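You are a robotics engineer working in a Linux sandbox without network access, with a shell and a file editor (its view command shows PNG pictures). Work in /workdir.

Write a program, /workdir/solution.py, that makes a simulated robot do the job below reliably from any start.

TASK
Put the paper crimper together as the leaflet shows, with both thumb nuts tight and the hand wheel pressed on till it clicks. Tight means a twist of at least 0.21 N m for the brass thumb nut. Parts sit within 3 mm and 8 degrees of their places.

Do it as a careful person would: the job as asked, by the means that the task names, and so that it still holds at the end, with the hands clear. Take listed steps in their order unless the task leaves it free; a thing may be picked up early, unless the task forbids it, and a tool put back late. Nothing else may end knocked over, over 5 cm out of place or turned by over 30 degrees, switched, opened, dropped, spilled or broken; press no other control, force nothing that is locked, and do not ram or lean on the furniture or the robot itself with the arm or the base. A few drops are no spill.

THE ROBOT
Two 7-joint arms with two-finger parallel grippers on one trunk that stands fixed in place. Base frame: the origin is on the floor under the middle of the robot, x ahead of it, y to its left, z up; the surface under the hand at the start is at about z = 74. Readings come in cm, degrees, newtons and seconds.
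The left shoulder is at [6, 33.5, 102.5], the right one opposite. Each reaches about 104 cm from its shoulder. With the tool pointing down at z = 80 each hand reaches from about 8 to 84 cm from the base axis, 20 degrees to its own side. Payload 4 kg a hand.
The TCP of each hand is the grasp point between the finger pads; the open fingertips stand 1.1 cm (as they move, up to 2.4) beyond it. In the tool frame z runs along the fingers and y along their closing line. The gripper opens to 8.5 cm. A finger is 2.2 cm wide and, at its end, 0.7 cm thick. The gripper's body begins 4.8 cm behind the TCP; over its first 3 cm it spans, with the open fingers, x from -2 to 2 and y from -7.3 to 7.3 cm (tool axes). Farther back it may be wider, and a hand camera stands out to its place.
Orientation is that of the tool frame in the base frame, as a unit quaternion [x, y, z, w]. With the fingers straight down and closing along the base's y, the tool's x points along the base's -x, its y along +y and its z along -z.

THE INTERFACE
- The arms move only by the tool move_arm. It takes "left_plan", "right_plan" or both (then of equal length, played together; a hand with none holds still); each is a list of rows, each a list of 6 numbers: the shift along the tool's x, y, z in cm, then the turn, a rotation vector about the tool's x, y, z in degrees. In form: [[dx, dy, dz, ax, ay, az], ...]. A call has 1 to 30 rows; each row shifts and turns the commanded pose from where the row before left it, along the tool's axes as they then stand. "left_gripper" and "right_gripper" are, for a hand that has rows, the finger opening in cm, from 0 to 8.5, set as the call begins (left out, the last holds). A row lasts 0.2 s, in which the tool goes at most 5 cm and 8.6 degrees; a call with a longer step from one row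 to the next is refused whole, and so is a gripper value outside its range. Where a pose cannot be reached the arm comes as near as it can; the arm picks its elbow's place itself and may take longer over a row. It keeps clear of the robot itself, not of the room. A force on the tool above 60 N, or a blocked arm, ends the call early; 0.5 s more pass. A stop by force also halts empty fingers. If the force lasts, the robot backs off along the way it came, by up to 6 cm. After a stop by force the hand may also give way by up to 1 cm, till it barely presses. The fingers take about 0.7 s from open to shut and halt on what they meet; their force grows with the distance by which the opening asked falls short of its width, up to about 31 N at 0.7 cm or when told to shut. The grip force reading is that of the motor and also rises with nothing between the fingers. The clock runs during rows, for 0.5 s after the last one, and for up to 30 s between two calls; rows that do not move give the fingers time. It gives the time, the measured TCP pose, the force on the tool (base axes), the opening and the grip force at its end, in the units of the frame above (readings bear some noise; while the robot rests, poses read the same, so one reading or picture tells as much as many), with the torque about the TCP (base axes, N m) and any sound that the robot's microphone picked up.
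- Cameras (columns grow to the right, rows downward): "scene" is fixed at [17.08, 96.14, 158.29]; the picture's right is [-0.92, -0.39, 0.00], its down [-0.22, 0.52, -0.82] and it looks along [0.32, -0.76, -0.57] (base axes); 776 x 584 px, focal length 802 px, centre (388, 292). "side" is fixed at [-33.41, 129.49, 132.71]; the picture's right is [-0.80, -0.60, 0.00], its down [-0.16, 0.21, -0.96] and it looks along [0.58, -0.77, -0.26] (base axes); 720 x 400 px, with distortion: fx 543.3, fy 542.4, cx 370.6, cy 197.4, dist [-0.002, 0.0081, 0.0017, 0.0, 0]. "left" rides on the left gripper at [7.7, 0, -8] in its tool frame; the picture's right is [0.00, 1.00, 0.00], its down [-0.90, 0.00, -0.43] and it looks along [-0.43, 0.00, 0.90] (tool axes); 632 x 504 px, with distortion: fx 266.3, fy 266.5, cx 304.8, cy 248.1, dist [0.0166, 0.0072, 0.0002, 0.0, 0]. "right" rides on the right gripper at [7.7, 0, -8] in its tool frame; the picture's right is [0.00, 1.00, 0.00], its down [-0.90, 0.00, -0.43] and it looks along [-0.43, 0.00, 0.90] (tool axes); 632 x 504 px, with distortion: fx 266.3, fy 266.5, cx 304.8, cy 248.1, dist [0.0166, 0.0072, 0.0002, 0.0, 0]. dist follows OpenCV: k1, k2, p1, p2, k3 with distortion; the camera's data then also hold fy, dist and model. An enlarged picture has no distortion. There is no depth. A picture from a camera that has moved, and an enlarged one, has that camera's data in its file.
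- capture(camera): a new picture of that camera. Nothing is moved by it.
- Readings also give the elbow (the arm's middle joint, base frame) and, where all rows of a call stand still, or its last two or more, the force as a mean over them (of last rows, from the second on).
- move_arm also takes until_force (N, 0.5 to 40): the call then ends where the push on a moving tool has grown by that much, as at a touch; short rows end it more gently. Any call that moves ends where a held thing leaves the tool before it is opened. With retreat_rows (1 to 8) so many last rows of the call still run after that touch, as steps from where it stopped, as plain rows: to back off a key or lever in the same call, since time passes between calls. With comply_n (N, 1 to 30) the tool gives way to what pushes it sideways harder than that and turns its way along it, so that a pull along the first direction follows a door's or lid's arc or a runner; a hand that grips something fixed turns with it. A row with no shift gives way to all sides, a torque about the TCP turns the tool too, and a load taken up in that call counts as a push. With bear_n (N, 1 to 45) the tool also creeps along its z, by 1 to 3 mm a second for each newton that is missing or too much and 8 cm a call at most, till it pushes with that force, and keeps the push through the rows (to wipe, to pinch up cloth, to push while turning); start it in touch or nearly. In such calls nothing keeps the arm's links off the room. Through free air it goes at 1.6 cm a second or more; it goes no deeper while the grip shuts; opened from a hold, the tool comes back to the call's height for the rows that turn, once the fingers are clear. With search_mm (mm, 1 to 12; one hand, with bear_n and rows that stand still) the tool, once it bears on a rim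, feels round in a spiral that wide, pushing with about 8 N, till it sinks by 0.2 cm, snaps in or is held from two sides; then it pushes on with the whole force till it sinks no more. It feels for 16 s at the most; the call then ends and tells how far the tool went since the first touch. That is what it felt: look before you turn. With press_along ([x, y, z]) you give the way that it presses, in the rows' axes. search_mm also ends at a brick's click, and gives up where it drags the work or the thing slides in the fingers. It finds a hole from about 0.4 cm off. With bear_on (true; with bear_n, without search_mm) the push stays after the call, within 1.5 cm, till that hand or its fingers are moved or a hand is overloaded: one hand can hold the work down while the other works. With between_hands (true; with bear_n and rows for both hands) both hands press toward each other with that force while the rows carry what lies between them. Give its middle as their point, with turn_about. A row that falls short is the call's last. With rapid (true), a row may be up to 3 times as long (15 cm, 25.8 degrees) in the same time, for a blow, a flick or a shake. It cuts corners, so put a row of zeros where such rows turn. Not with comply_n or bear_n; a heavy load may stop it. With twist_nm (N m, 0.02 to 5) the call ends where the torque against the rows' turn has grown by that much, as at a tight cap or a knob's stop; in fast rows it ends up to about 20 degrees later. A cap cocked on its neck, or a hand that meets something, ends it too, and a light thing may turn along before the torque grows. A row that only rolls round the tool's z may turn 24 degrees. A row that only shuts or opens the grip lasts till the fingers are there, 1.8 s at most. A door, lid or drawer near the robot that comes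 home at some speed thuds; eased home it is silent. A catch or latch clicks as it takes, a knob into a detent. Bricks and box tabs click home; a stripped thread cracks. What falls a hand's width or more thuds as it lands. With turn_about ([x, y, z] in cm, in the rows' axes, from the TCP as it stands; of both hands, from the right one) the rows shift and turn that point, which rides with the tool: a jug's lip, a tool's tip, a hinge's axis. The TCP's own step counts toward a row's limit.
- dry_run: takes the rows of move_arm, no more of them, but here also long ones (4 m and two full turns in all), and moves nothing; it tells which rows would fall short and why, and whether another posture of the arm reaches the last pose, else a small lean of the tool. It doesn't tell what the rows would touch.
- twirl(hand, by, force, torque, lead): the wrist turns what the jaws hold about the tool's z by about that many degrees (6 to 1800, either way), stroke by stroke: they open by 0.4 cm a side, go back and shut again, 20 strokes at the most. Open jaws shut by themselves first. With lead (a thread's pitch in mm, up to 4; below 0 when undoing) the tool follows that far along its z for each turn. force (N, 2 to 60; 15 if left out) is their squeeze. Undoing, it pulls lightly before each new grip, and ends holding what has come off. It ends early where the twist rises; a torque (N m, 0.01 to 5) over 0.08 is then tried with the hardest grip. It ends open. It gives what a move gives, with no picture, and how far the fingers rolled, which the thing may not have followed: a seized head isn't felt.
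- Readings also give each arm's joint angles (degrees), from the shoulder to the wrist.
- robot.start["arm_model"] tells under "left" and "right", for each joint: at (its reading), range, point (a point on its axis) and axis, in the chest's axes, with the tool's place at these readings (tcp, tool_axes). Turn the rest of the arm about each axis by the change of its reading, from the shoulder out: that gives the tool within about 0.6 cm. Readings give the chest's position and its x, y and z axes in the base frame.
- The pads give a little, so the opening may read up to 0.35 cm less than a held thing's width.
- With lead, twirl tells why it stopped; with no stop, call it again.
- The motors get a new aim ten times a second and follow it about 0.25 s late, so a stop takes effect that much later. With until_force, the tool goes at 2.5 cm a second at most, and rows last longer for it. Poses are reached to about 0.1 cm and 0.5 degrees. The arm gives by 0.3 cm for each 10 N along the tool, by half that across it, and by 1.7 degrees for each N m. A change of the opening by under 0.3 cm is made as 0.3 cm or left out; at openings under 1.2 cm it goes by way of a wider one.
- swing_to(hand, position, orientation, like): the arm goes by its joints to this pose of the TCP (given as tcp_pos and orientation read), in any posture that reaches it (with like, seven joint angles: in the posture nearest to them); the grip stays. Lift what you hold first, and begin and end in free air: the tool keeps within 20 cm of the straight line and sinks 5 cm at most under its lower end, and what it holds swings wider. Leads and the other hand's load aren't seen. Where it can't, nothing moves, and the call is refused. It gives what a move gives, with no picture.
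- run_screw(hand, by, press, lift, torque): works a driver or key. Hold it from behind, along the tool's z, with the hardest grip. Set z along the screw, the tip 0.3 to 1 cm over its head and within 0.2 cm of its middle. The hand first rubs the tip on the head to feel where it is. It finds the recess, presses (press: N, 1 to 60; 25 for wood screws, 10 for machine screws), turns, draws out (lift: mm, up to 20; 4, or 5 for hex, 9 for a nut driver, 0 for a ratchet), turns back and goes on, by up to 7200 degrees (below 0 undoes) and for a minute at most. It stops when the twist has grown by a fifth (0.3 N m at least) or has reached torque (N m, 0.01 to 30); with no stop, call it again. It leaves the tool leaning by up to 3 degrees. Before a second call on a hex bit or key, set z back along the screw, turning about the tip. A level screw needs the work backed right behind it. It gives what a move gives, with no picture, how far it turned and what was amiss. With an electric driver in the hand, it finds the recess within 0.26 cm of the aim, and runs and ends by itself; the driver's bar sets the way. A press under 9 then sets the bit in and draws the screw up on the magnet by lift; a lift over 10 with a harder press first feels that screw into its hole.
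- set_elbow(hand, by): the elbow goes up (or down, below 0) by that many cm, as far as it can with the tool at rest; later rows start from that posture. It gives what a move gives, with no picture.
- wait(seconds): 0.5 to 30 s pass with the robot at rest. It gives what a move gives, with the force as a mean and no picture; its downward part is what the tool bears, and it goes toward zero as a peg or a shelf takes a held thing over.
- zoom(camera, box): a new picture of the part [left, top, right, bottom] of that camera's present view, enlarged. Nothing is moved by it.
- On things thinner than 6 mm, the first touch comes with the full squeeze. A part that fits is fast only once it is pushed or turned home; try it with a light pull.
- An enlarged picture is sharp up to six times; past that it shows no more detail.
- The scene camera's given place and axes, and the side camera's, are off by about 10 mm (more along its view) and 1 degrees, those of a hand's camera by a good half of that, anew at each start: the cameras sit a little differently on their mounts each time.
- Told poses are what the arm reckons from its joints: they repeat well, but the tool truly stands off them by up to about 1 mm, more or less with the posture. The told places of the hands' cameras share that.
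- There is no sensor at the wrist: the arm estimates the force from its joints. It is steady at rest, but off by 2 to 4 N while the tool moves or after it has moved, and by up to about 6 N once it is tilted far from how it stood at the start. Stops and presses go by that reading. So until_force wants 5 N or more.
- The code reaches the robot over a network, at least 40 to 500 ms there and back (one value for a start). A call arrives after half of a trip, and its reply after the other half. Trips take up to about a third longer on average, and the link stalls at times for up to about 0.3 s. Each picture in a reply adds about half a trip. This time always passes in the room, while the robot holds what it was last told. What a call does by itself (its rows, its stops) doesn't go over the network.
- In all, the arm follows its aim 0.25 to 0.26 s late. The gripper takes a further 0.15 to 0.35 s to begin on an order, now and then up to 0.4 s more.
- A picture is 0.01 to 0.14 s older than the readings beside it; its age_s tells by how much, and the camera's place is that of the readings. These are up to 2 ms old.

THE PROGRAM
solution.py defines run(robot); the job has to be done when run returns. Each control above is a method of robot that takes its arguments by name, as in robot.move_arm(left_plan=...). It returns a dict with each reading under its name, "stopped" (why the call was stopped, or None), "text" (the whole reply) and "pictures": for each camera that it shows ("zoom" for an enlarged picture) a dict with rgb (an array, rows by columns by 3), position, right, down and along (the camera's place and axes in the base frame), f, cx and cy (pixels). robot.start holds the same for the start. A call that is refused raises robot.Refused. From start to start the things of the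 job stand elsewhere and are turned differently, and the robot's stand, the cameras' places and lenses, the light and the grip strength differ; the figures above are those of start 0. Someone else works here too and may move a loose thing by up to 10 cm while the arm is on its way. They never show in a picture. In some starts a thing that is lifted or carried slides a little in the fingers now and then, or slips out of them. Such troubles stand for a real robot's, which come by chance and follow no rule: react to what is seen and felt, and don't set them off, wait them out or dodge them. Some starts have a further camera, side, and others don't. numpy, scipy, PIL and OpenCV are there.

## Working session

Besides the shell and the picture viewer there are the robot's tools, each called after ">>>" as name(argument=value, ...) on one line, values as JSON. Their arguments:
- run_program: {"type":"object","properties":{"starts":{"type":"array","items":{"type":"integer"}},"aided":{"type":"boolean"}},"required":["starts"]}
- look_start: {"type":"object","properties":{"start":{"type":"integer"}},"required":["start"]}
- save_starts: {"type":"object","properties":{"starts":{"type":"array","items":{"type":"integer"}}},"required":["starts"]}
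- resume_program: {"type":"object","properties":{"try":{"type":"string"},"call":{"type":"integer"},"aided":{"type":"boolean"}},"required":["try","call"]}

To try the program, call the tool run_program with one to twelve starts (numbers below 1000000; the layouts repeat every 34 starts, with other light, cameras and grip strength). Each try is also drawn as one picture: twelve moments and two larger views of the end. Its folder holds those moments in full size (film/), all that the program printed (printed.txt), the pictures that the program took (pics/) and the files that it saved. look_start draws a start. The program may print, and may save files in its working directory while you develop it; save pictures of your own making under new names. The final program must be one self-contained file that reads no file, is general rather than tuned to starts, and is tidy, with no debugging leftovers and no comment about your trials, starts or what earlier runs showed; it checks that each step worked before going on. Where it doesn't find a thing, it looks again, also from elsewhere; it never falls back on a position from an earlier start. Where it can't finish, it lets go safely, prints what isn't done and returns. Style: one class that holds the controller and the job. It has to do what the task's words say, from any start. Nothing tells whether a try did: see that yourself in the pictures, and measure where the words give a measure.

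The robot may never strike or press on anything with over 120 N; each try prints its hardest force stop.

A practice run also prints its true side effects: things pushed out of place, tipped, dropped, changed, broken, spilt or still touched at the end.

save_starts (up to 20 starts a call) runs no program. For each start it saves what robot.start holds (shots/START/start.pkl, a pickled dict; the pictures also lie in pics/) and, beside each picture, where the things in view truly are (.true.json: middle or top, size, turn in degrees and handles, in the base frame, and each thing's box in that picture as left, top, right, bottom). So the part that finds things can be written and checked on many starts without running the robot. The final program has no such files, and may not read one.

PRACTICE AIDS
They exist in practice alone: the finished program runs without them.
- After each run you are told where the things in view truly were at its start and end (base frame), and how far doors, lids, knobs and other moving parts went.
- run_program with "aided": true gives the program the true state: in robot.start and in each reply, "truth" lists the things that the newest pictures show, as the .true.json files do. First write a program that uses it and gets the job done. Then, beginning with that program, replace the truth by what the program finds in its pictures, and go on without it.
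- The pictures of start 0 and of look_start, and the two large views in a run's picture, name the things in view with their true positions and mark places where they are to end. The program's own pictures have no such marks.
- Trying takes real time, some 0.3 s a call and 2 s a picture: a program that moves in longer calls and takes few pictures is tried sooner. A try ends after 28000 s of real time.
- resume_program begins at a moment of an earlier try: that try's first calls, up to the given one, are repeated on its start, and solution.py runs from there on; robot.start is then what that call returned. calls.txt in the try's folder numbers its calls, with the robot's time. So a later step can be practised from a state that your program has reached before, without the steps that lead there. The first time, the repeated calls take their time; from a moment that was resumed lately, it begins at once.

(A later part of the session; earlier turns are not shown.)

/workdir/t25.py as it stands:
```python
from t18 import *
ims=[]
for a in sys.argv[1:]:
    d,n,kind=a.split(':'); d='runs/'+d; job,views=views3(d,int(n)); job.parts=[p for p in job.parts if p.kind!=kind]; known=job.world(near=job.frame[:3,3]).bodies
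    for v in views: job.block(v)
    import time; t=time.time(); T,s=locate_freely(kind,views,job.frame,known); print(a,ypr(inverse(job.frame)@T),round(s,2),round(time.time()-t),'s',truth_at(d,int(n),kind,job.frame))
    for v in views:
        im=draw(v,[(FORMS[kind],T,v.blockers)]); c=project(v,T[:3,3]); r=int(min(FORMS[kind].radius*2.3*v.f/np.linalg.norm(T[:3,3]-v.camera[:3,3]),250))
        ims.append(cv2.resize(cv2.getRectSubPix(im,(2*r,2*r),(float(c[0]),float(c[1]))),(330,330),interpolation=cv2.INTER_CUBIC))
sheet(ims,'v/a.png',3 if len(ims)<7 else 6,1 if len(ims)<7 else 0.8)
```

```bash
cd /workdir && echo 76; grep "search_frame nut" runs/019_start76/log.txt | cut -c1-160; echo 79; grep -v "^survey" runs/019_start79/log.txt | awk '/dev drop nut/{f=1} f' | grep -v "plan=[0-9][0-9] \|inspect\|gripper=8.5" | cut -c1-210 | head -70
```

```text
76
#259 search_frame nut [[-1.2, -12.1, 0.8, -2.9, 2.0, -26.1], [-1.2, -12.1, 0.8, -0.1, 1.3, 3.6]] 30s
#275 search_frame nut [[-1.2, -12.1, 0.7, -0.5, -0.7, -176.5], [-1.2, -12.2, 0.7, -1.8, 2.1, 4.0]] 23s
#300 search_frame nut [[-1.2, -12.2, 0.7, -0.9, -0.6, -116.8], [-1.2, -12.2, 0.7, 1.1, 0.1, 93.3]] 20s
#324 search_frame nut [[-1.2, -12.1, 0.8, -3.2, -1.7, -86.6], [-1.2, -12.1, 0.8, 1.5, -3.0, -177.0]] 24s
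79
PRINT Looking again, because dev drop nut 19/23 at [ 2. -7. 17.]
  #271 t644.6  rplan=4 p[60.95, 1.81, 96.11] F[4.0, 2.4, -0.5] M[-0.22, 0.87, 0.04] w0.0 g28.6  
#287 search_frame nut [[-0.7, -26.7, 0.7, -0.1, 0.0, -68.5]] 1s
  found [('nut', [-0.7, -26.7, 0.7, -0.1, 0.0, -68.5], False), ('nut', [19.9, -8.6, -0.1, 1.1, 9.3, -77.8], False)]
#295 CHOOSE right thumb nut right c0.1 w2.7 pick 55/36/48 l0 put 67/-2/76 l0 tcp [-0.    0.    2.15] cam [0.86 0.5 ] 0.5s
#297 look_again nut True [ 58.92 -18.26  75.79  -0.23  -0.2  -68.27] moved [ 0.04 -0.02  0.14 -0.28  0.06 -0.05]
  #298 t711.2  rplan=1 p[58.91, -18.26, 80.94] F[0.4, 1.0, 1.8] M[-0.22, 0.23, 0.08] w3.64 g0.1  
  #299 t712.1  rplan=1 p[58.89, -18.23, 80.91] F[0.7, 0.7, 1.1] M[-0.02, 0.45, 0.02] w3.64 g0.0  
  #300 t713.0  rplan=1 p[58.88, -18.26, 80.92] F[1.3, 1.5, 1.0] M[-0.07, 0.27, -0.02] w3.64 g0.0  
  #301 t715.1  rplan=5 until_force=10 p[58.88, -18.29, 78.03] F[2.2, 1.8, 3.6] M[-0.2, 0.4, 0.33] w3.64 g0.1  
  #302 t716.8  rplan=3 rgripper=0.0 p[58.89, -18.31, 78.05] F[2.1, 1.3, 3.5] M[-0.16, 0.32, 0.33] w2.69 g38.9  
  #303 t718.3  rplan=4 p[58.82, -18.27, 80.81] F[1.7, 0.9, -0.5] M[-0.31, 0.55, 0.24] w2.69 g39.2  
#305 held nut score 0.59 moved [ 0.09  0.01  0.06  0.02  0.13 -0.01]
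#305 line_up frame [-0.04 -0.07 -0.02  0.01 -0.01 -0.12] home [ 60.83   1.7   87.79 179.97   0.13  30.14] off [ 0.09  0.12  1.82  0.12 -0.21  0.12]
  #306 t724.5  rplan=1 p[60.89, 1.69, 89.31] F[3.4, 0.0, 2.1] M[0.09, 0.72, 0.41] w2.69 g39.0  
  #307 t726.5  rplan=7 until_force=10 p[60.82, 1.69, 88.6] F[4.7, 0.2, 5.9] M[0.15, 0.73, 0.3] w2.69 g38.7  
  #308 t727.8  rplan=3 until_force=10 p[60.82, 1.69, 88.6] F[1.9, -1.6, 12.1] M[0.16, 0.71, 0.32] w2.69 g38.4  
  #309 t744.7  rplan=6 bear_n=10 press_along=[-0.0, -0.0, 1.0] search_mm=2 p[60.81, 1.69, 88.57] F[5.4, 0.4, 7.9] M[-0.11, 0.6, 0.45] w2.69 g38.6  {'the right tool went since the first touch': [-0.01, 0.0, -0.0
#310 held nut score 0.63 moved [ 0.03  0.04 -0.01 -0.01 -0.04 -0.  ]
#310 line_up frame [-0.05 -0.13 -0.05  0.01 -0.03 -0.19] home [ 60.75   1.66  87.75 179.97   0.08  30.08] off [ 0.06  0.03  0.82  0.21 -0.13 -1.11]
  #311 t747.4  rplan=3 rgripper=3.5 p[60.81, 1.69, 88.57] F[3.5, -0.5, 0.3] M[0.06, 0.75, 0.4] w3.53 g0.1  
  #313 t749.0  rplan=1 p[60.74, 1.59, 87.42] F[3.2, 1.1, -0.2] M[-0.06, 0.6, 0.33] w3.53 g0.0  
  #314 t749.9  rplan=1 p[60.85, 1.65, 88.1] F[3.3, 0.2, -1.0] M[0.0, 0.64, 0.31] w3.53 g0.1  
  #315 t772.3 twirl hand=right by=300 lead=1.0 torque=0.33 p[60.97, 1.76, 88.13] F[2.1, 0.4, 0.9] M[-0.04, 0.53, 0.18] w4.12 g0.0  {'fingers rolled': 300.0, 'strokes': 3}
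  #317 t774.4  rplan=3 rgripper=4.1 p[60.97, 1.76, 88.14] F[2.0, 0.5, 0.9] M[-0.04, 0.54, 0.17] w4.12 g0.0  
  #318 t775.8  rplan=4 p[61.0, 1.65, 92.68] F[2.9, -0.3, -0.7] M[0.06, 0.69, 0.12] w4.12 g0.1  
#319 CHOOSE RESCUE nut play 0.60 right c1.5 w2.7 pick 69/-10/49 l22 put 69/-10/49 l22 tcp [-0.   -0.09  2.44] cam [0.92 0.17] 0.7s
#321 look_again nut False [ 79.3   -0.03  74.83   1.05   9.27 -77.54] moved [0. 0. 0. 0. 0. 0.]
  #342 t837.5 set_elbow hand=left by=2.99 p[66.52, 39.18, 108.53] F[1.4, -0.2, 1.7] M[0.19, 0.23, 0.17] w8.51 g0.1  
#364 CHOOSE RESCUE nut play 0.50 right c2.4 w2.7 pick 67/-17/38 l26 put 67/-17/38 l26 tcp [-0.   -0.07  2.45] cam [0.92 0.04] 0.3s
#366 look_again nut True [ 79.26  -0.14  74.83   5.96  12.98 -82.03] moved [-0.05 -0.08 -0.01  0.16  0.05  0.27]
  #367 t902.8  rplan=1 p[77.9, -1.24, 79.97] F[2.5, 0.3, 0.8] M[0.15, 0.85, 0.29] w3.72 g0.0  
  #368 t903.7  rplan=1 p[77.86, -1.2, 79.96] F[2.3, 0.1, 0.9] M[-0.05, 0.7, 0.4] w3.72 g0.0  
  #369 t904.5  rplan=1 p[78.0, -1.26, 79.94] F[2.2, 0.1, 1.2] M[-0.05, 0.75, 0.29] w3.72 g0.1  
  #370 t906.6  rplan=5 until_force=10 p[79.1, -0.57, 77.4] F[-0.7, -0.1, 3.1] M[-0.21, 0.59, 0.35] w3.72 g0.0  
  #371 t908.5  rplan=3 rgripper=0.0 p[79.07, -0.57, 77.25] F[0.7, 0.5, 0.2] M[-0.18, 0.45, 0.43] w1.51 g38.6  
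  #372 t910.2  rplan=3 rgripper=3.7 p[79.07, -0.57, 77.27] F[0.5, 0.5, 0.4] M[-0.19, 0.43, 0.36] w3.64 g0.0  
  #373 t911.7  rplan=4 p[77.35, -1.55, 81.28] F[2.1, -0.4, -1.7] M[-0.07, 0.44, 0.18] w3.67 g0.2  
PRINT Looking again, because the fingers missed the nut
#384 search_frame nut [] 11s
  #405 t1004.6 set_elbow hand=left by=1.92 p[66.54, 39.11, 108.62] F[1.5, 1.5, 2.4] M[-0.21, 0.28, 0.12] w8.51 g0.0  
  found [('nut', [19.8, -8.5, 0.4, 90.0, -0.0, 6.6], False)]
#427 CHOOSE RESCUE nut play 0.50 left c1.6 w1.5 pick 70/-136/52 l23 put 70/-136/52 l23 tcp [1.96 0.24 0.  ] cam [-0.91 -0.13] 0.6s
#430 look_again nut True [79.34  0.08 75.39 90.36  0.02  7.36] moved [0.05 0.01 0.03 0.36 0.05 0.46]
  #431 t1075.1  lplan=1 p[77.79, -0.07, 80.0] F[0.4, 1.2, 0.8] M[-0.28, 0.42, 0.03] w2.49 g0.0  
  #432 t1075.9  lplan=1 p[77.86, -0.02, 79.97] F[-0.3, 1.1, 1.2] M[-0.18, 0.16, -0.08] w2.49 g0.0  
  #433 t1076.8  lplan=1 p[77.83, -0.04, 80.01] F[-1.1, 0.7, 0.8] M[-0.17, 0.09, -0.08] w2.49 g0.1  
  #434 t1078.9  lplan=5 until_force=10 p[79.06, 0.07, 77.28] F[0.4, -1.0, 2.5] M[0.16, 0.28, 0.13] w2.49 g0.2  
  #435 t1080.6  lplan=3 lgripper=0.0 p[79.06, 0.08, 77.39] F[0.3, -0.4, 3.3] M[0.07, 0.27, 0.13] w1.51 g38.9  
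  #436 t1082.1  lplan=4 p[79.06, 0.04, 80.09] F[-1.2, 0.5, 1.1] M[-0.18, 0.19, 0.1] w1.51 g38.4  
#437 held nut score 0.54 moved [ 0.06 -0.02 -0.02 -0.05  0.    0.01]
  #439 t1092.9  lplan=8 p[40.57, 8.45, 80.13] F[-0.8, 0.5, 1.2] M[-0.08, 0.04, 0.08] w1.51 g38.9  
#440 held nut score 0.44 moved [-0.28  0.1  -0.01 -0.01  0.05  0.06]
  #441 t1096.5  lplan=9 until_force=7 p[40.64, 8.41, 77.25] F[-0.2, 1.5, 5.1] M[-0.18, 0.2, 0.12] w1.51 g39.1  
  #442 t1098.1  lplan=3 lgripper=2.4 p[40.64, 8.41, 77.12] F[1.2, 1.5, 1.5] M[-0.21, 0.27, 0.19] w2.49 g0.0  
  #443 t1099.6  lplan=4 p[40.07, 8.41, 81.65] F[0.0, 0.7, 0.3] M[-0.07, 0.19, 0.17] w2.49 g0.1  
#444 look_again nut True [  41.5     8.33   75.38   90.72  -61.5  -179.48] moved [ 0.43 -0.04  0.02 -0.41  0.01  1.21]
#444 CHOOSE TABLE nut left c7.1 w2.7 pick 36/22/38 l38 put 51/-148/61 l38 tcp [-0.   -1.78  1.57] cam [-0.56 -0.56] 0.6s
#446 look_again nut True [  41.7     8.5    75.49   89.73  -62.79 -179.2 ] moved [ 0.2   0.17  0.11  0.45  1.29 -0.59]
  #447 t1107.6  lplan=1 p[41.87, 11.83, 79.54] F[-0.5, 0.7, -0.5] M[-0.15, 0.02, 0.33] w3.67 g0.1  
  #448 t1108.5  lplan=1 p[41.87, 11.86, 79.7] F[-0.4, 0.9, -0.9] M[-0.22, 0.0, 0.23] w3.67 g0.1  
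  #449 t1110.5  lplan=5 until_force=10 p[41.78, 10.09, 77.22] F[-0.6, 0.6, -0.4] M[-0.19, -0.12, 0.27] w3.67 g0.1  
  #450 t1112.2  lplan=3 lgripper=0.0 p[41.78, 10.1, 77.24] F[-1.0, 0.9, 0.0] M[-0.18, -0.15, 0.31] w2.77 g39.0  
  #451 t1113.8  lplan=4 p[41.77, 10.15, 80.05] F[-0.5, 1.3, -0.4] M[-0.11, -0.01, 0.08] w0.0 g31.5 stopped in row 4 (left hand): the held thing left the tool; the commanded pose is now the measured one 
PRINT Looking again, because the nut has left the fingers
  #452 t1116.0  lplan=4 p[41.77, 12.86, 83.6] F[-0.6, 1.6, 2.2] M[0.09, -0.03, 0.34] w0.0 g31.5  
#462 search_frame nut [[1.6, -6.8, 11.2, 0.7, -0.7, -61.5]] 14s
  found [('nut', [1.6, -6.8, 11.2, 0.7, -0.7, -61.5], False)]
#462 CHOOSE RESCUE nut play 0.60 left c3.0 w2.7 pick 65/-36/74 l2 put 65/-36/74 l2 tcp [-0.   -0.18  2.76] cam [ 0.43 -0.9 ] 5.5s
#465 look_again nut True [ 60.87   1.8   86.21   0.11   0.21 -60.55] moved [-0.14  0.04  0.12  0.5   0.96  0.7 ]
```

```bash
cd /workdir && for s in 80 86; do echo == $s; grep -B7 -A4 "fell short" runs/019_start$s/log.txt | cut -c1-330; done
```

```text
== 80
#311 look_again nut True [36.39 -1.32 75.56 92.64  0.22 -0.38] moved [-0.02  0.1   0.12 -4.95 -0.07  0.03]
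#311 CHOOSE TABLE nut left c7.2 w2.7 pick 64/-23/91 l40 put 49/-144/55 l38 tcp [0.   1.48 1.96] cam [-0.56 -0.56] 0.4s
  #312 t735.8  rplan=20 p[42.03, -52.1, 98.74] F[0.1, 0.3, 1.2] M[-0.03, -0.05, 0.12] w3.6 g0.1  
  #313 t740.2  lplan=22 lgripper=3.6 p[36.48, -5.85, 98.96] F[-1.3, 0.8, 1.2] M[-0.51, -0.23, -0.1] w3.57 g0.1  {'left hand out of reach, approached as far as the arm can': 'row 17 (row 17: joint 6 at its end (1 is at the shoulder); short by 0.4 cm and 1.0 degrees)'}
  #314 t741.8  lplan=2 p[36.48, -5.88, 99.94] F[-0.7, 1.5, 1.7] M[-0.6, -0.16, -0.1] w3.57 g0.1  {'left hand out of reach, approached as far as the arm can': 'row 1 (row 1: joint 6 at its end (1 is at the shoulder); short by 1.5 cm and 1.0 degrees)'}
  #315 t747.8 swing_to hand=left position=[42.0, 52.0, 104.0] like=[-27.2, 40.0, -15.0, 65.0, 15.0, 74.59, 27.2] orientation=[1.0, 0.0, 0.0, 0.0] p[42.03, 52.02, 103.95] F[1.3, 0.6, 0.9] M[-0.41, 0.38, -0.18] w3.57 g0.1  
  #316 t753.2  lplan=23 lgripper=3.6 p[36.77, -3.14, 104.14] F[-1.1, 0.4, 2.3] M[-0.43, -0.19, 0.0] w3.57 g0.0  {'left hand out of reach, approached as far as the arm can': 'row 17 (row 17: joint 6 at its end (1 is at the shoulder); short by 3.1 cm and 5.0 degrees)'}
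PRINT Looking again, because the left arm fell short on its way
  #317 t756.8  lplan=15 lgripper=8.5 p[45.13, 1.62, 93.78] F[-0.3, 1.1, 0.9] M[-0.14, 0.11, 0.05] w8.5 g0.0  
#319 inspect left thumb nut short -0.18 sure 0.28 frame [ 0.05  0.02  0.02 -0.02 -0.06  0.04]
  #320 t760.4  lplan=6 lgripper=8.5 p[50.44, 11.3, 96.83] F[-0.6, 0.6, -0.7] M[-0.5, 0.19, -0.05] w8.5 g0.1  
  #322 t763.3  lplan=11 lgripper=8.5 p[39.76, -1.52, 95.82] F[0.7, 0.9, 0.1] M[-0.25, 0.33, -0.2] w8.5 g0.0  
== 86
#96 inspect rear wooden block short 0.04 sure 1.17 frame [ 0.07  0.01  0.12  0.02  0.09 -0.03]
#96 CHOOSE TABLE wood left c10.3 w3.4 pick 64/-11/93 l38 put 55/141/70 l45 tcp [1.62 1.24 0.  ] cam [0.5 0.5] 0.2s
  #97 t307.0  rplan=18 p[41.97, -51.94, 98.94] F[-1.0, -0.5, 0.7] M[0.16, -0.01, -0.15] w4.68 g0.0  
  #98 t309.8  lplan=11 lgripper=4.3 p[52.65, 37.14, 98.95] F[-0.4, 1.3, -2.3] M[-0.48, 0.18, 0.3] w4.28 g0.0  {'left hand out of reach, approached as far as the arm can': 'row 6 (row 6: joint 6 at its end (1 is at the shoulder); short by 1.5 cm and 3.0 degrees)'}
  #99 t310.9  lplan=2 p[52.63, 37.12, 99.38] F[1.3, -0.2, -4.7] M[-0.2, 0.41, 0.04] w4.28 g0.0  {'left hand out of reach, approached as far as the arm can': 'row 1 (row 1: joint 6 at its end (1 is at the shoulder); short by 2.2 cm and 0.0 degrees)'}
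  #100 t314.2 swing_to hand=left position=[42.0, 52.0, 104.0] like=[-27.2, 40.0, -15.0, 65.0, 15.0, 74.59, 27.2] orientation=[1.0, 0.0, 0.0, 0.0] p[42.07, 51.94, 104.02] F[1.4, -0.7, -0.6] M[-0.01, -0.01, 0.14] w4.28 g0.0  
  #101 t316.4  lplan=12 lgripper=4.3 p[51.11, 39.4, 104.01] F[-0.2, 2.3, -1.3] M[-0.5, 0.2, 0.17] w4.28 g0.1  {'left hand out of reach, approached as far as the arm can': 'row 5 (row 5: joint 6 at its end (1 is at the shoulder); short by 0.8 cm and 2.0 degrees)'}
PRINT Looking again, because the left arm fell short on its way
  #102 t318.9  lplan=7 p[42.05, 52.03, 99.01] F[0.6, 2.4, -0.9] M[-0.42, 0.17, 0.15] w4.28 g0.0  
  #103 t323.7  rplan=15 rgripper=8.5 p[49.91, -4.33, 93.58] F[-1.0, 0.3, -0.2] M[-0.11, 0.07, -0.1] w8.48 g0.1  
#105 inspect front wooden block short 0.41 sure 0.38 frame [-0.03  0.02  0.04  0.03  0.08 -0.07]
  #106 t330.7  rplan=15 p[41.88, -51.92, 99.06] F[-0.6, -0.5, 0.8] M[-0.08, 0.07, -0.19] w8.48 g0.1  
--
survey ('left', (-12, 12), -50) {'caution': 0} {}
  found [('wood', [-9.6, 36.9, 1.5, -171.9, 80.1, -84.6], False)]
#172 CHOOSE TABLE wood left c10.0 w3.4 pick 63/-12/91 l37 put 55/141/70 l45 tcp [1.62 1.24 0.  ] cam [0.5 0.5] 0.2s
  #173 t614.0  lplan=21 lgripper=4.3 p[51.22, 28.84, 108.7] F[-0.4, 0.7, -2.0] M[-0.19, 0.18, 0.26] w4.36 g0.1  {'left hand out of reach, approached as far as the arm can': 'row 10 (row 10: joint 6 at its end (1 is at the shoulder); short by 0.8 cm and 3.0 degrees)'}
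  #174 t615.1  lplan=1 p[51.22, 28.83, 108.7] F[-0.3, 0.7, -2.0] M[-0.19, 0.16, 0.25] w4.36 g0.0  
  #175 t618.5 swing_to hand=left position=[42.0, 52.0, 104.0] like=[-27.2, 40.0, -15.0, 65.0, 15.0, 74.59, 27.2] orientation=[1.0, 0.0, 0.0, 0.0] p[42.0, 52.12, 103.98] F[0.1, -1.2, -1.5] M[0.0, -0.06, 0.15] w4.36 g0.1  
  #176 t620.6  lplan=12 lgripper=4.3 p[51.34, 39.01, 104.01] F[-0.9, 1.4, -0.4] M[-0.23, 0.04, 0.32] w4.36 g0.0  {'left hand out of reach, approached as far as the arm can': 'row 5 (row 5: joint 6 at its end (1 is at the shoulder); short by 0.5 cm and 1.0 degrees)'}
PRINT Looking again, because the left arm fell short on its way
  #177 t623.0  lplan=7 p[41.97, 51.98, 98.97] F[-0.7, 1.2, 3.0] M[-0.29, 0.05, 0.17] w4.36 g0.1  
  #178 t627.1  rplan=15 rgripper=8.5 p[49.78, -4.28, 93.49] F[0.0, -1.8, 1.3] M[0.23, 0.25, -0.1] w8.48 g0.2  
#180 inspect front wooden block short 0.03 sure 0.38 frame [-0.04  0.03  0.03  0.06  0.09 -0.07]
  #181 t634.0  rplan=15 p[42.05, -52.0, 98.93] F[0.9, -2.1, -1.3] M[0.19, 0.34, 0.04] w8.48 g0.1  
```

```bash
cd /workdir && for s in 78 86; do echo == $s; grep -v "^  #\|^survey" runs/019_start$s/log.txt | awk '/dev drop bridge/{f=1} f' | grep -v "line_up\|inspect" | cut -c1-200 | head -18; done; echo == 77;  grep -v "^  #\|^survey" runs/019_start77/log.txt | awk '/nut has left/{f=1} f' | grep -v "line_up\|inspect" | cut -c1-200 | head -42; python3 t18.py 019 | grep "bridge\|77.*nut" | cut -c1-220
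```

```text
== 78
PRINT Looking again, because dev drop bridge 27/30 at [ 0. -0. 14.]
#249 search_frame bridge [] 13s
  found []
PRINT Looking again, because no bridge is found within reach
#391 search_frame bridge [] 11s
  found []
PRINT Looking again, because no bridge is found within reach
#532 search_frame bridge [[3.1, 2.3, 8.2, -21.5, -5.7, -146.2]] 8s
  found [('bridge', [3.1, 2.3, 8.2, -21.5, -5.7, -146.2], False)]
#540 CHOOSE bridge left c2.3 w4.8 pick 70/-35/83 l6 put 62/-86/60 l23 tcp [-0.    0.77  1.85] cam [-0.   -0.92] 0.1s
#543 look_again bridge True [  67.62    5.82   83.23  -21.49   -5.65 -146.24] moved [-0.03 -0.01  0.12  0.06 -0.07  0.13]
#550 held bridge score 0.54 moved [-0.03 -0.02 -0.08  0.12 -0.26 -0.31]
#553 held bridge score 0.55 moved [ 0.03  0.01  0.03  0.01  0.14 -0.01]
#556 CHOOSE right thumb nut right c0.5 w2.7 pick 51/43/42 l0 put 69/3/79 l0 tcp [-0.    0.5   2.15] cam [0.87 0.5 ] 0.8s
#559 look_again nut True [ 56.72 -27.29  75.74  -0.15  -0.26 -70.37] moved [ 0.05 -0.07  0.09 -0.31  0.06  0.16]
PRINT Looking again, because dev drop nut 20/21 at [ 1. -7. 15.]
  found [('nut', [-11.2, 4.4, -0.1, -0.0, 0.1, -64.6], False), ('nut', [1.5, -6.7, 11.5, 0.0, -0.0, -0.1], True)]
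#575 CHOOSE right thumb nut right c0.6 w2.7 pick 69/3/80 l0 put 68/3/79 l0 tcp [-0.   -0.8   2.15] cam [0.87 0.5 ] 0.2s
== 86
PRINT Looking again, because dev drop bridge 26/30 at [ 0. -0. 16.]
#565 search_frame bridge [[5.4, -2.6, 5.2, 0.0, 1.6, -176.9]] 9s
  found [('bridge', [5.4, -2.6, 5.2, 0.0, 1.6, -176.9], False)]
PRINT Looking again, because no bridge is found within reach
#576 search_frame bridge [[5.3, -2.6, 5.2, -0.1, -0.5, 3.1]] 9s
  found [('bridge', [5.3, -2.6, 5.2, -0.1, -0.5, 3.1], False)]
#585 CHOOSE RESCUE bridge play 0.70 right c12.8 w4.8 pick 69/-80/83 l21 put 69/-80/83 l21 tcp [0.   5.81 1.49] cam [ 0.28 -0.9 ] 9.1s
#587 look_again bridge True [64.65 -4.25 80.27  0.08  0.32  3.44] moved [-0.07 -0.08  0.16  0.19  0.82 -0.02]
#592 held bridge score 0.02 moved [ 0.69 -0.16  1.46  0.24  2.4   0.18]
PRINT Looking again, because the bridge has left the fingers
#605 search_frame bridge [[3.1, -5.7, 3.8, -16.4, -89.0, 23.0]] 8s
  found [('bridge', [3.1, -5.7, 3.8, -16.4, -89.0, 23.0], False)]
#605 CHOOSE RESCUE bridge play 0.50 right c5.9 w0.8 pick 60/108/59 l25 put 60/108/59 l25 tcp [-2.46  4.15 -0.  ] cam [-0.16  0.89] 1.9s
#607 look_again bridge True [ 62.55  -7.34  78.78  31.11 -88.93 -23.95] moved [ 0.01 -0.03  0.06  0.86  0.08  0.09]
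#612 held bridge score 0.55 moved [ -0.17  -0.05   0.56  -0.11 -11.48   0.1 ]
#615 held bridge score 0.51 moved [ 0.09  0.08  0.04  0.13  0.09 -0.2 ]
#619 look_again bridge False [41.24 -1.86 77.3  15.82 26.99  1.35] moved [0. 0. 0. 0. 0. 0.]
#628 CHOOSE bridge right c1.0 w4.8 pick 48/43/36 l0 put 64/59/69 l0 tcp [-0.  0.  2.] cam [-0.01  1.  ] 0.1s
== 77
PRINT Looking again, because the nut has left the fingers
#388 search_frame nut [[-8.0, -29.0, 0.8, -0.0, 0.0, -68.6]] 1s
  found [('nut', [-8.0, -29.0, 0.8, -0.0, 0.0, -68.6], False), ('nut', [-18.6, 18.6, 0.5, 89.8, 0.0, 171.1], False)]
#391 CHOOSE right thumb nut right c3.3 w2.7 pick 56/44/48 l0 put 73/5/93 l0 tcp [-0.   -0.8   2.15] cam [0.87 0.5 ] 0.3s
#394 look_again nut True [ 61.38 -25.56  75.74  -0.15   0.02 -68.27] moved [-0.02  0.01  0.09 -0.03  0.12  0.29]
#400 held nut score 0.54 moved [ 0.05  0.12  0.02  0.06 -3.26 -0.01]
#403 held nut score 0.58 moved [-0.01 -0.03 -0.   -0.    0.05 -0.  ]
#412 CHOOSE TABLE nut left c6.8 w2.7 pick 49/36/54 l37 put 54/133/56 l38 tcp [0.   1.78 1.57] cam [0.56 0.56] 0.4s
#415 look_again nut True [ 50.8   22.06  75.52  89.56   0.99 171.47] moved [ 0.02 -0.02  0.17  0.11 -1.02  0.33]
#422 held nut score 0.62 moved [ 0.09 -0.03 -0.04 -0.04 -0.03 -0.01]
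#426 look_again nut True [ 51.42   3.35  74.75  -0.14   0.   129.8 ] moved [ -0.04  -0.15  -0.15  10.28 -11.01  -5.31]
#426 CHOOSE left thumb nut left c0.2 w2.7 pick 55/-76/46 l0 put 68/-9/78 l0 tcp [-0.    0.    2.15] cam [ 0.87 -0.5 ] 0.3s
#428 look_again nut True [ 51.44   3.38  74.87  -0.23  -0.16 129.64] moved [ 0.02  0.04  0.12  0.19  0.04 -0.16]
PRINT Looking again, because dev drop nut 17/18 at [-2.  7. 15.]
#448 search_frame nut [[-6.2, 6.2, 2.2, -179.3, -0.9, -119.3]] 13s
  found [('nut', [-6.2, 6.2, 2.2, -179.3, -0.9, -119.3], False)]
#448 CHOOSE RESCUE nut play 0.40 left c2.6 w2.7 pick 57/-52/43 l12 put 57/-52/43 l12 tcp [-0.   -1.69 -1.97] cam [ 0.49 -0.85] 2.6s
#451 look_again nut True [  63.15    9.64   77.17 -179.39   -0.2  -118.75] moved [-0.02  0.02  0.08  0.69 -0.28  0.58]
PRINT Looking again, because the fingers missed the nut
#468 search_frame nut [[-5.8, 6.1, 2.2, -179.5, 0.7, -170.0]] 13s
  found [('nut', [-5.8, 6.1, 2.2, -179.5, 0.7, -170.0], False)]
#468 CHOOSE RESCUE nut play 0.50 left c8.4 w2.7 pick 54/-146/61 l59 put 54/-146/61 l59 tcp [-0.   -1.83 -1.6 ] cam [ 0.08 -0.5 ] 5.6s
#471 look_again nut True [  63.55    9.63   77.14 -179.41    0.21 -169.47] moved [-0.02  0.08  0.09 -0.15  0.47  0.53]
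#476 held nut score 0.47 moved [ 0.11  0.11 -0.04  0.05  0.15  0.08]
PRINT Looking again, because the nut has left the fingers
#488 search_frame nut [[1.6, -6.8, 11.2, 0.0, -0.0, -179.8]] 14s
  found [('nut', [1.6, -6.8, 11.2, 0.0, -0.0, -179.8], False)]
#488 CHOOSE RESCUE nut play 0.50 left c2.9 w2.7 pick 70/110/75 l22 put 70/110/75 l22 tcp [-0.    1.04  2.64] cam [-0.05  0.93] 3.3s
#492 look_again nut True [  70.94   -3.34   86.16    0.37    0.04 -179.76] moved [-0.05  0.01  0.05 -0.34 -0.1   0.01]
PRINT Looking again, because the fingers missed the nut
#508 search_frame nut [] 10s
  found [('nut', [-18.3, -0.0, 0.5, 90.0, 0.0, -179.4], False)]
#511 CHOOSE TABLE nut left c6.6 w2.7 pick 46/43/40 l37 put 54/133/56 l38 tcp [0.   1.78 1.57] cam [0.56 0.56] 0.6s
#513 look_again nut True [  51.2     3.49   75.52   89.78   -0.63 -179.17] moved [0.08 0.05 0.16 0.18 0.64 0.26]
#520 held nut score 0.63 moved [-0.02 -0.02 -0.05 -0.01  0.04 -0.  ]
#524 look_again nut True [ 51.3    3.37  74.76  -0.15  -0.   134.12] moved [ -0.06  -0.1   -0.14  10.69 -10.73  -0.78]
#524 CHOOSE left thumb nut left c0.2 w2.7 pick 55/-72/46 l0 put 68/-9/78 l0 tcp [-0.    0.    2.15] cam [ 0.87 -0.5 ] 0.4s
#526 look_again nut True [ 51.31   3.41  74.87  -0.22  -0.14 134.09] moved [ 0.01  0.04  0.11  0.16  0.05 -0.03]
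#532 held nut score 0.62 moved [-0.14  0.1  -0.05  0.05  0.04 -0.  ]
#535 held nut score 0.61 moved [ 0.03  0.03  0.02 -0.    0.03 -0.  ]
#544 CHOOSE hand wheel right c0.5 w4.4 pick 65/-96/57 l7 put 66/65/62 l7 tcp [ 0.   -0.4  -1.61] cam [-0.  1.] 1.1s
#547 look_again wheel True [ 74.94 -27.38  77.07  -0.33   0.01   0.02] moved [-0.04  0.08  0.05 -0.61 -0.   -0.12]
019_start77 388 nut [[-8.0, -29.0, 0.8, -0.0, 0.0, -68.6]] 1s TRUE {}
019_start77 448 nut [[-6.2, 6.2, 2.2, -179.3, -0.9, -119.3]] 13s TRUE {(-6.1, 6.2, 2.1): (47, 180), (1.7, -6.7, 11.2): (-135, 0)}
019_start77 488 nut [[1.6, -6.8, 11.2, 0.0, -0.0, -179.8]] 14s TRUE {(1.7, -6.7, 11.2): (-135, 0)}
019_start78 249 bridge [] 13s TRUE {(3.0, 2.1, 8.2): (121, 23)}
019_start83 272 bridge [] 11s TRUE {}
019_start83 295 bridge [] 7s TRUE {}
019_start86 565 bridge [[5.4, -2.6, 5.2, 0.0, 1.6, -176.9]] 9s TRUE {(5.4, -2.6, 5.2): (93, 0)}
019_start86 605 bridge [[3.1, -5.7, 3.8, -16.4, -89.0, 23.0]] 8s TRUE {(3.3, -5.6, 3.8): (97, 90)}
```

```bash
cd /workdir && export OMP_NUM_THREADS=1 OPENBLAS_NUM_THREADS=1; grep -A9 "^#451 look_again" runs/019_start77/log.txt | cut -c1-200; grep -A12 "^#471 look_again" runs/019_start77/log.txt | cut -c1-250; python3 t25.py 019_start78:249:bridge 019_start78:391:bridge
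```

```text
#451 look_again nut True [  63.15    9.64   77.17 -179.39   -0.2  -118.75] moved [-0.02  0.02  0.08  0.69 -0.28  0.58]
  #452 t1280.6  lplan=1 p[61.94, 11.74, 82.13] F[1.3, -2.2, 0.3] M[0.25, 0.3, -0.08] w3.48 g0.0  
  #453 t1281.5  lplan=1 p[62.08, 11.67, 82.15] F[1.9, -1.6, 0.8] M[0.15, 0.38, -0.12] w3.48 g0.0  
  #454 t1282.4  lplan=1 p[62.0, 11.74, 82.11] F[2.2, -0.2, 1.4] M[-0.11, 0.45, -0.14] w3.48 g0.1  
  #455 t1284.5  lplan=5 until_force=10 p[62.21, 11.23, 79.04] F[1.2, 0.3, -0.5] M[-0.35, 0.21, -0.17] w3.48 g0.2  
  #456 t1286.5  lplan=3 lgripper=0.0 p[62.23, 12.06, 78.97] F[-1.5, 9.4, 0.6] M[0.09, 0.27, -0.08] w0.0 g30.1  
  #457 t1288.8  lplan=3 lgripper=3.5 p[62.22, 12.08, 78.97] F[0.8, -0.7, 0.1] M[-0.08, 0.25, -0.14] w3.48 g0.0  
  #458 t1290.3  lplan=4 p[61.8, 11.99, 83.52] F[2.4, -0.7, -0.1] M[0.05, 0.48, -0.09] w3.48 g0.0  
PRINT Looking again, because the fingers missed the nut
  #459 t1293.0  lplan=10 lgripper=8.5 p[59.73, 5.64, 93.61] F[0.1, 1.1, -0.5] M[-0.28, -0.06, -0.01] w8.52 g0.1  
#471 look_again nut True [  63.55    9.63   77.14 -179.41    0.21 -169.47] moved [-0.02  0.08  0.09 -0.15  0.47  0.53]
  #472 t1337.1  lplan=1 p[62.82, 13.99, 80.19] F[2.2, -1.3, 1.5] M[-0.07, 0.23, -0.48] w3.68 g0.0  
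  #473 t1339.2  lplan=5 until_force=10 p[63.25, 11.48, 78.7] F[1.0, -1.0, 0.7] M[-0.15, 0.25, -0.23] w3.68 g0.0  
  #474 t1341.1  lplan=3 lgripper=0.0 p[63.27, 11.48, 78.73] F[1.0, -1.6, 0.5] M[-0.24, 0.23, -0.27] w2.68 g39.8  
  #475 t1342.6  lplan=4 p[63.25, 11.48, 81.48] F[3.6, -1.5, -1.7] M[-0.25, 0.31, -0.7] w2.68 g40.2  
#476 held nut score 0.47 moved [ 0.11  0.11 -0.04  0.05  0.15  0.08]
  #477 t1348.6  lplan=23 p[51.51, 2.04, 82.84] F[1.6, 0.1, -0.5] M[-0.11, 0.29, 0.12] w0.0 g32.3 stopped in row 22 (left hand): the held thing left the tool; the commanded pose is now the measured one {'heard': 'thud'}
PRINT Looking again, because the nut has left the fingers
  #478 t1350.1  lplan=4 p[51.54, -0.12, 86.79] F[1.1, -1.1, 0.1] M[0.04, 0.16, 0.18] w0.0 g32.2  
  #479 t1353.9  lplan=15 lgripper=8.5 p[59.69, 5.6, 93.54] F[2.3, -2.1, -0.3] M[0.14, 0.44, 0.07] w8.52 g0.0  
#481 inspect left thumb nut short -0.09 sure 0.29 frame [-0.02 -0.05 -0.   -0.03 -0.08  0.01]
  #482 t1358.2  lplan=6 lgripper=8.5 p[65.01, 15.66, 97.1] F[1.6, 0.5, -0.4] M[-0.28, 0.33, -0.16] w8.52 g0.2  
  #484 t1361.3  lplan=10 lgripper=8.5 p[54.77, 3.4, 95.85] F[1.3, -0.8, 0.1] M[-0.14, 0.05, 0.06] w8.52 g0.0  
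019_start78:249:bridge [   2.918    2.521    8.428  158.299   -5.348 -146.322] 0.69 9 s {(3.0, 2.1, 8.2): (121, 23)}
019_start78:391:bridge [   3.085    2.253    8.274  158.469   -5.597 -146.233] 0.8 9 s {(3.0, 2.1, 8.2): (121, 23)}
```

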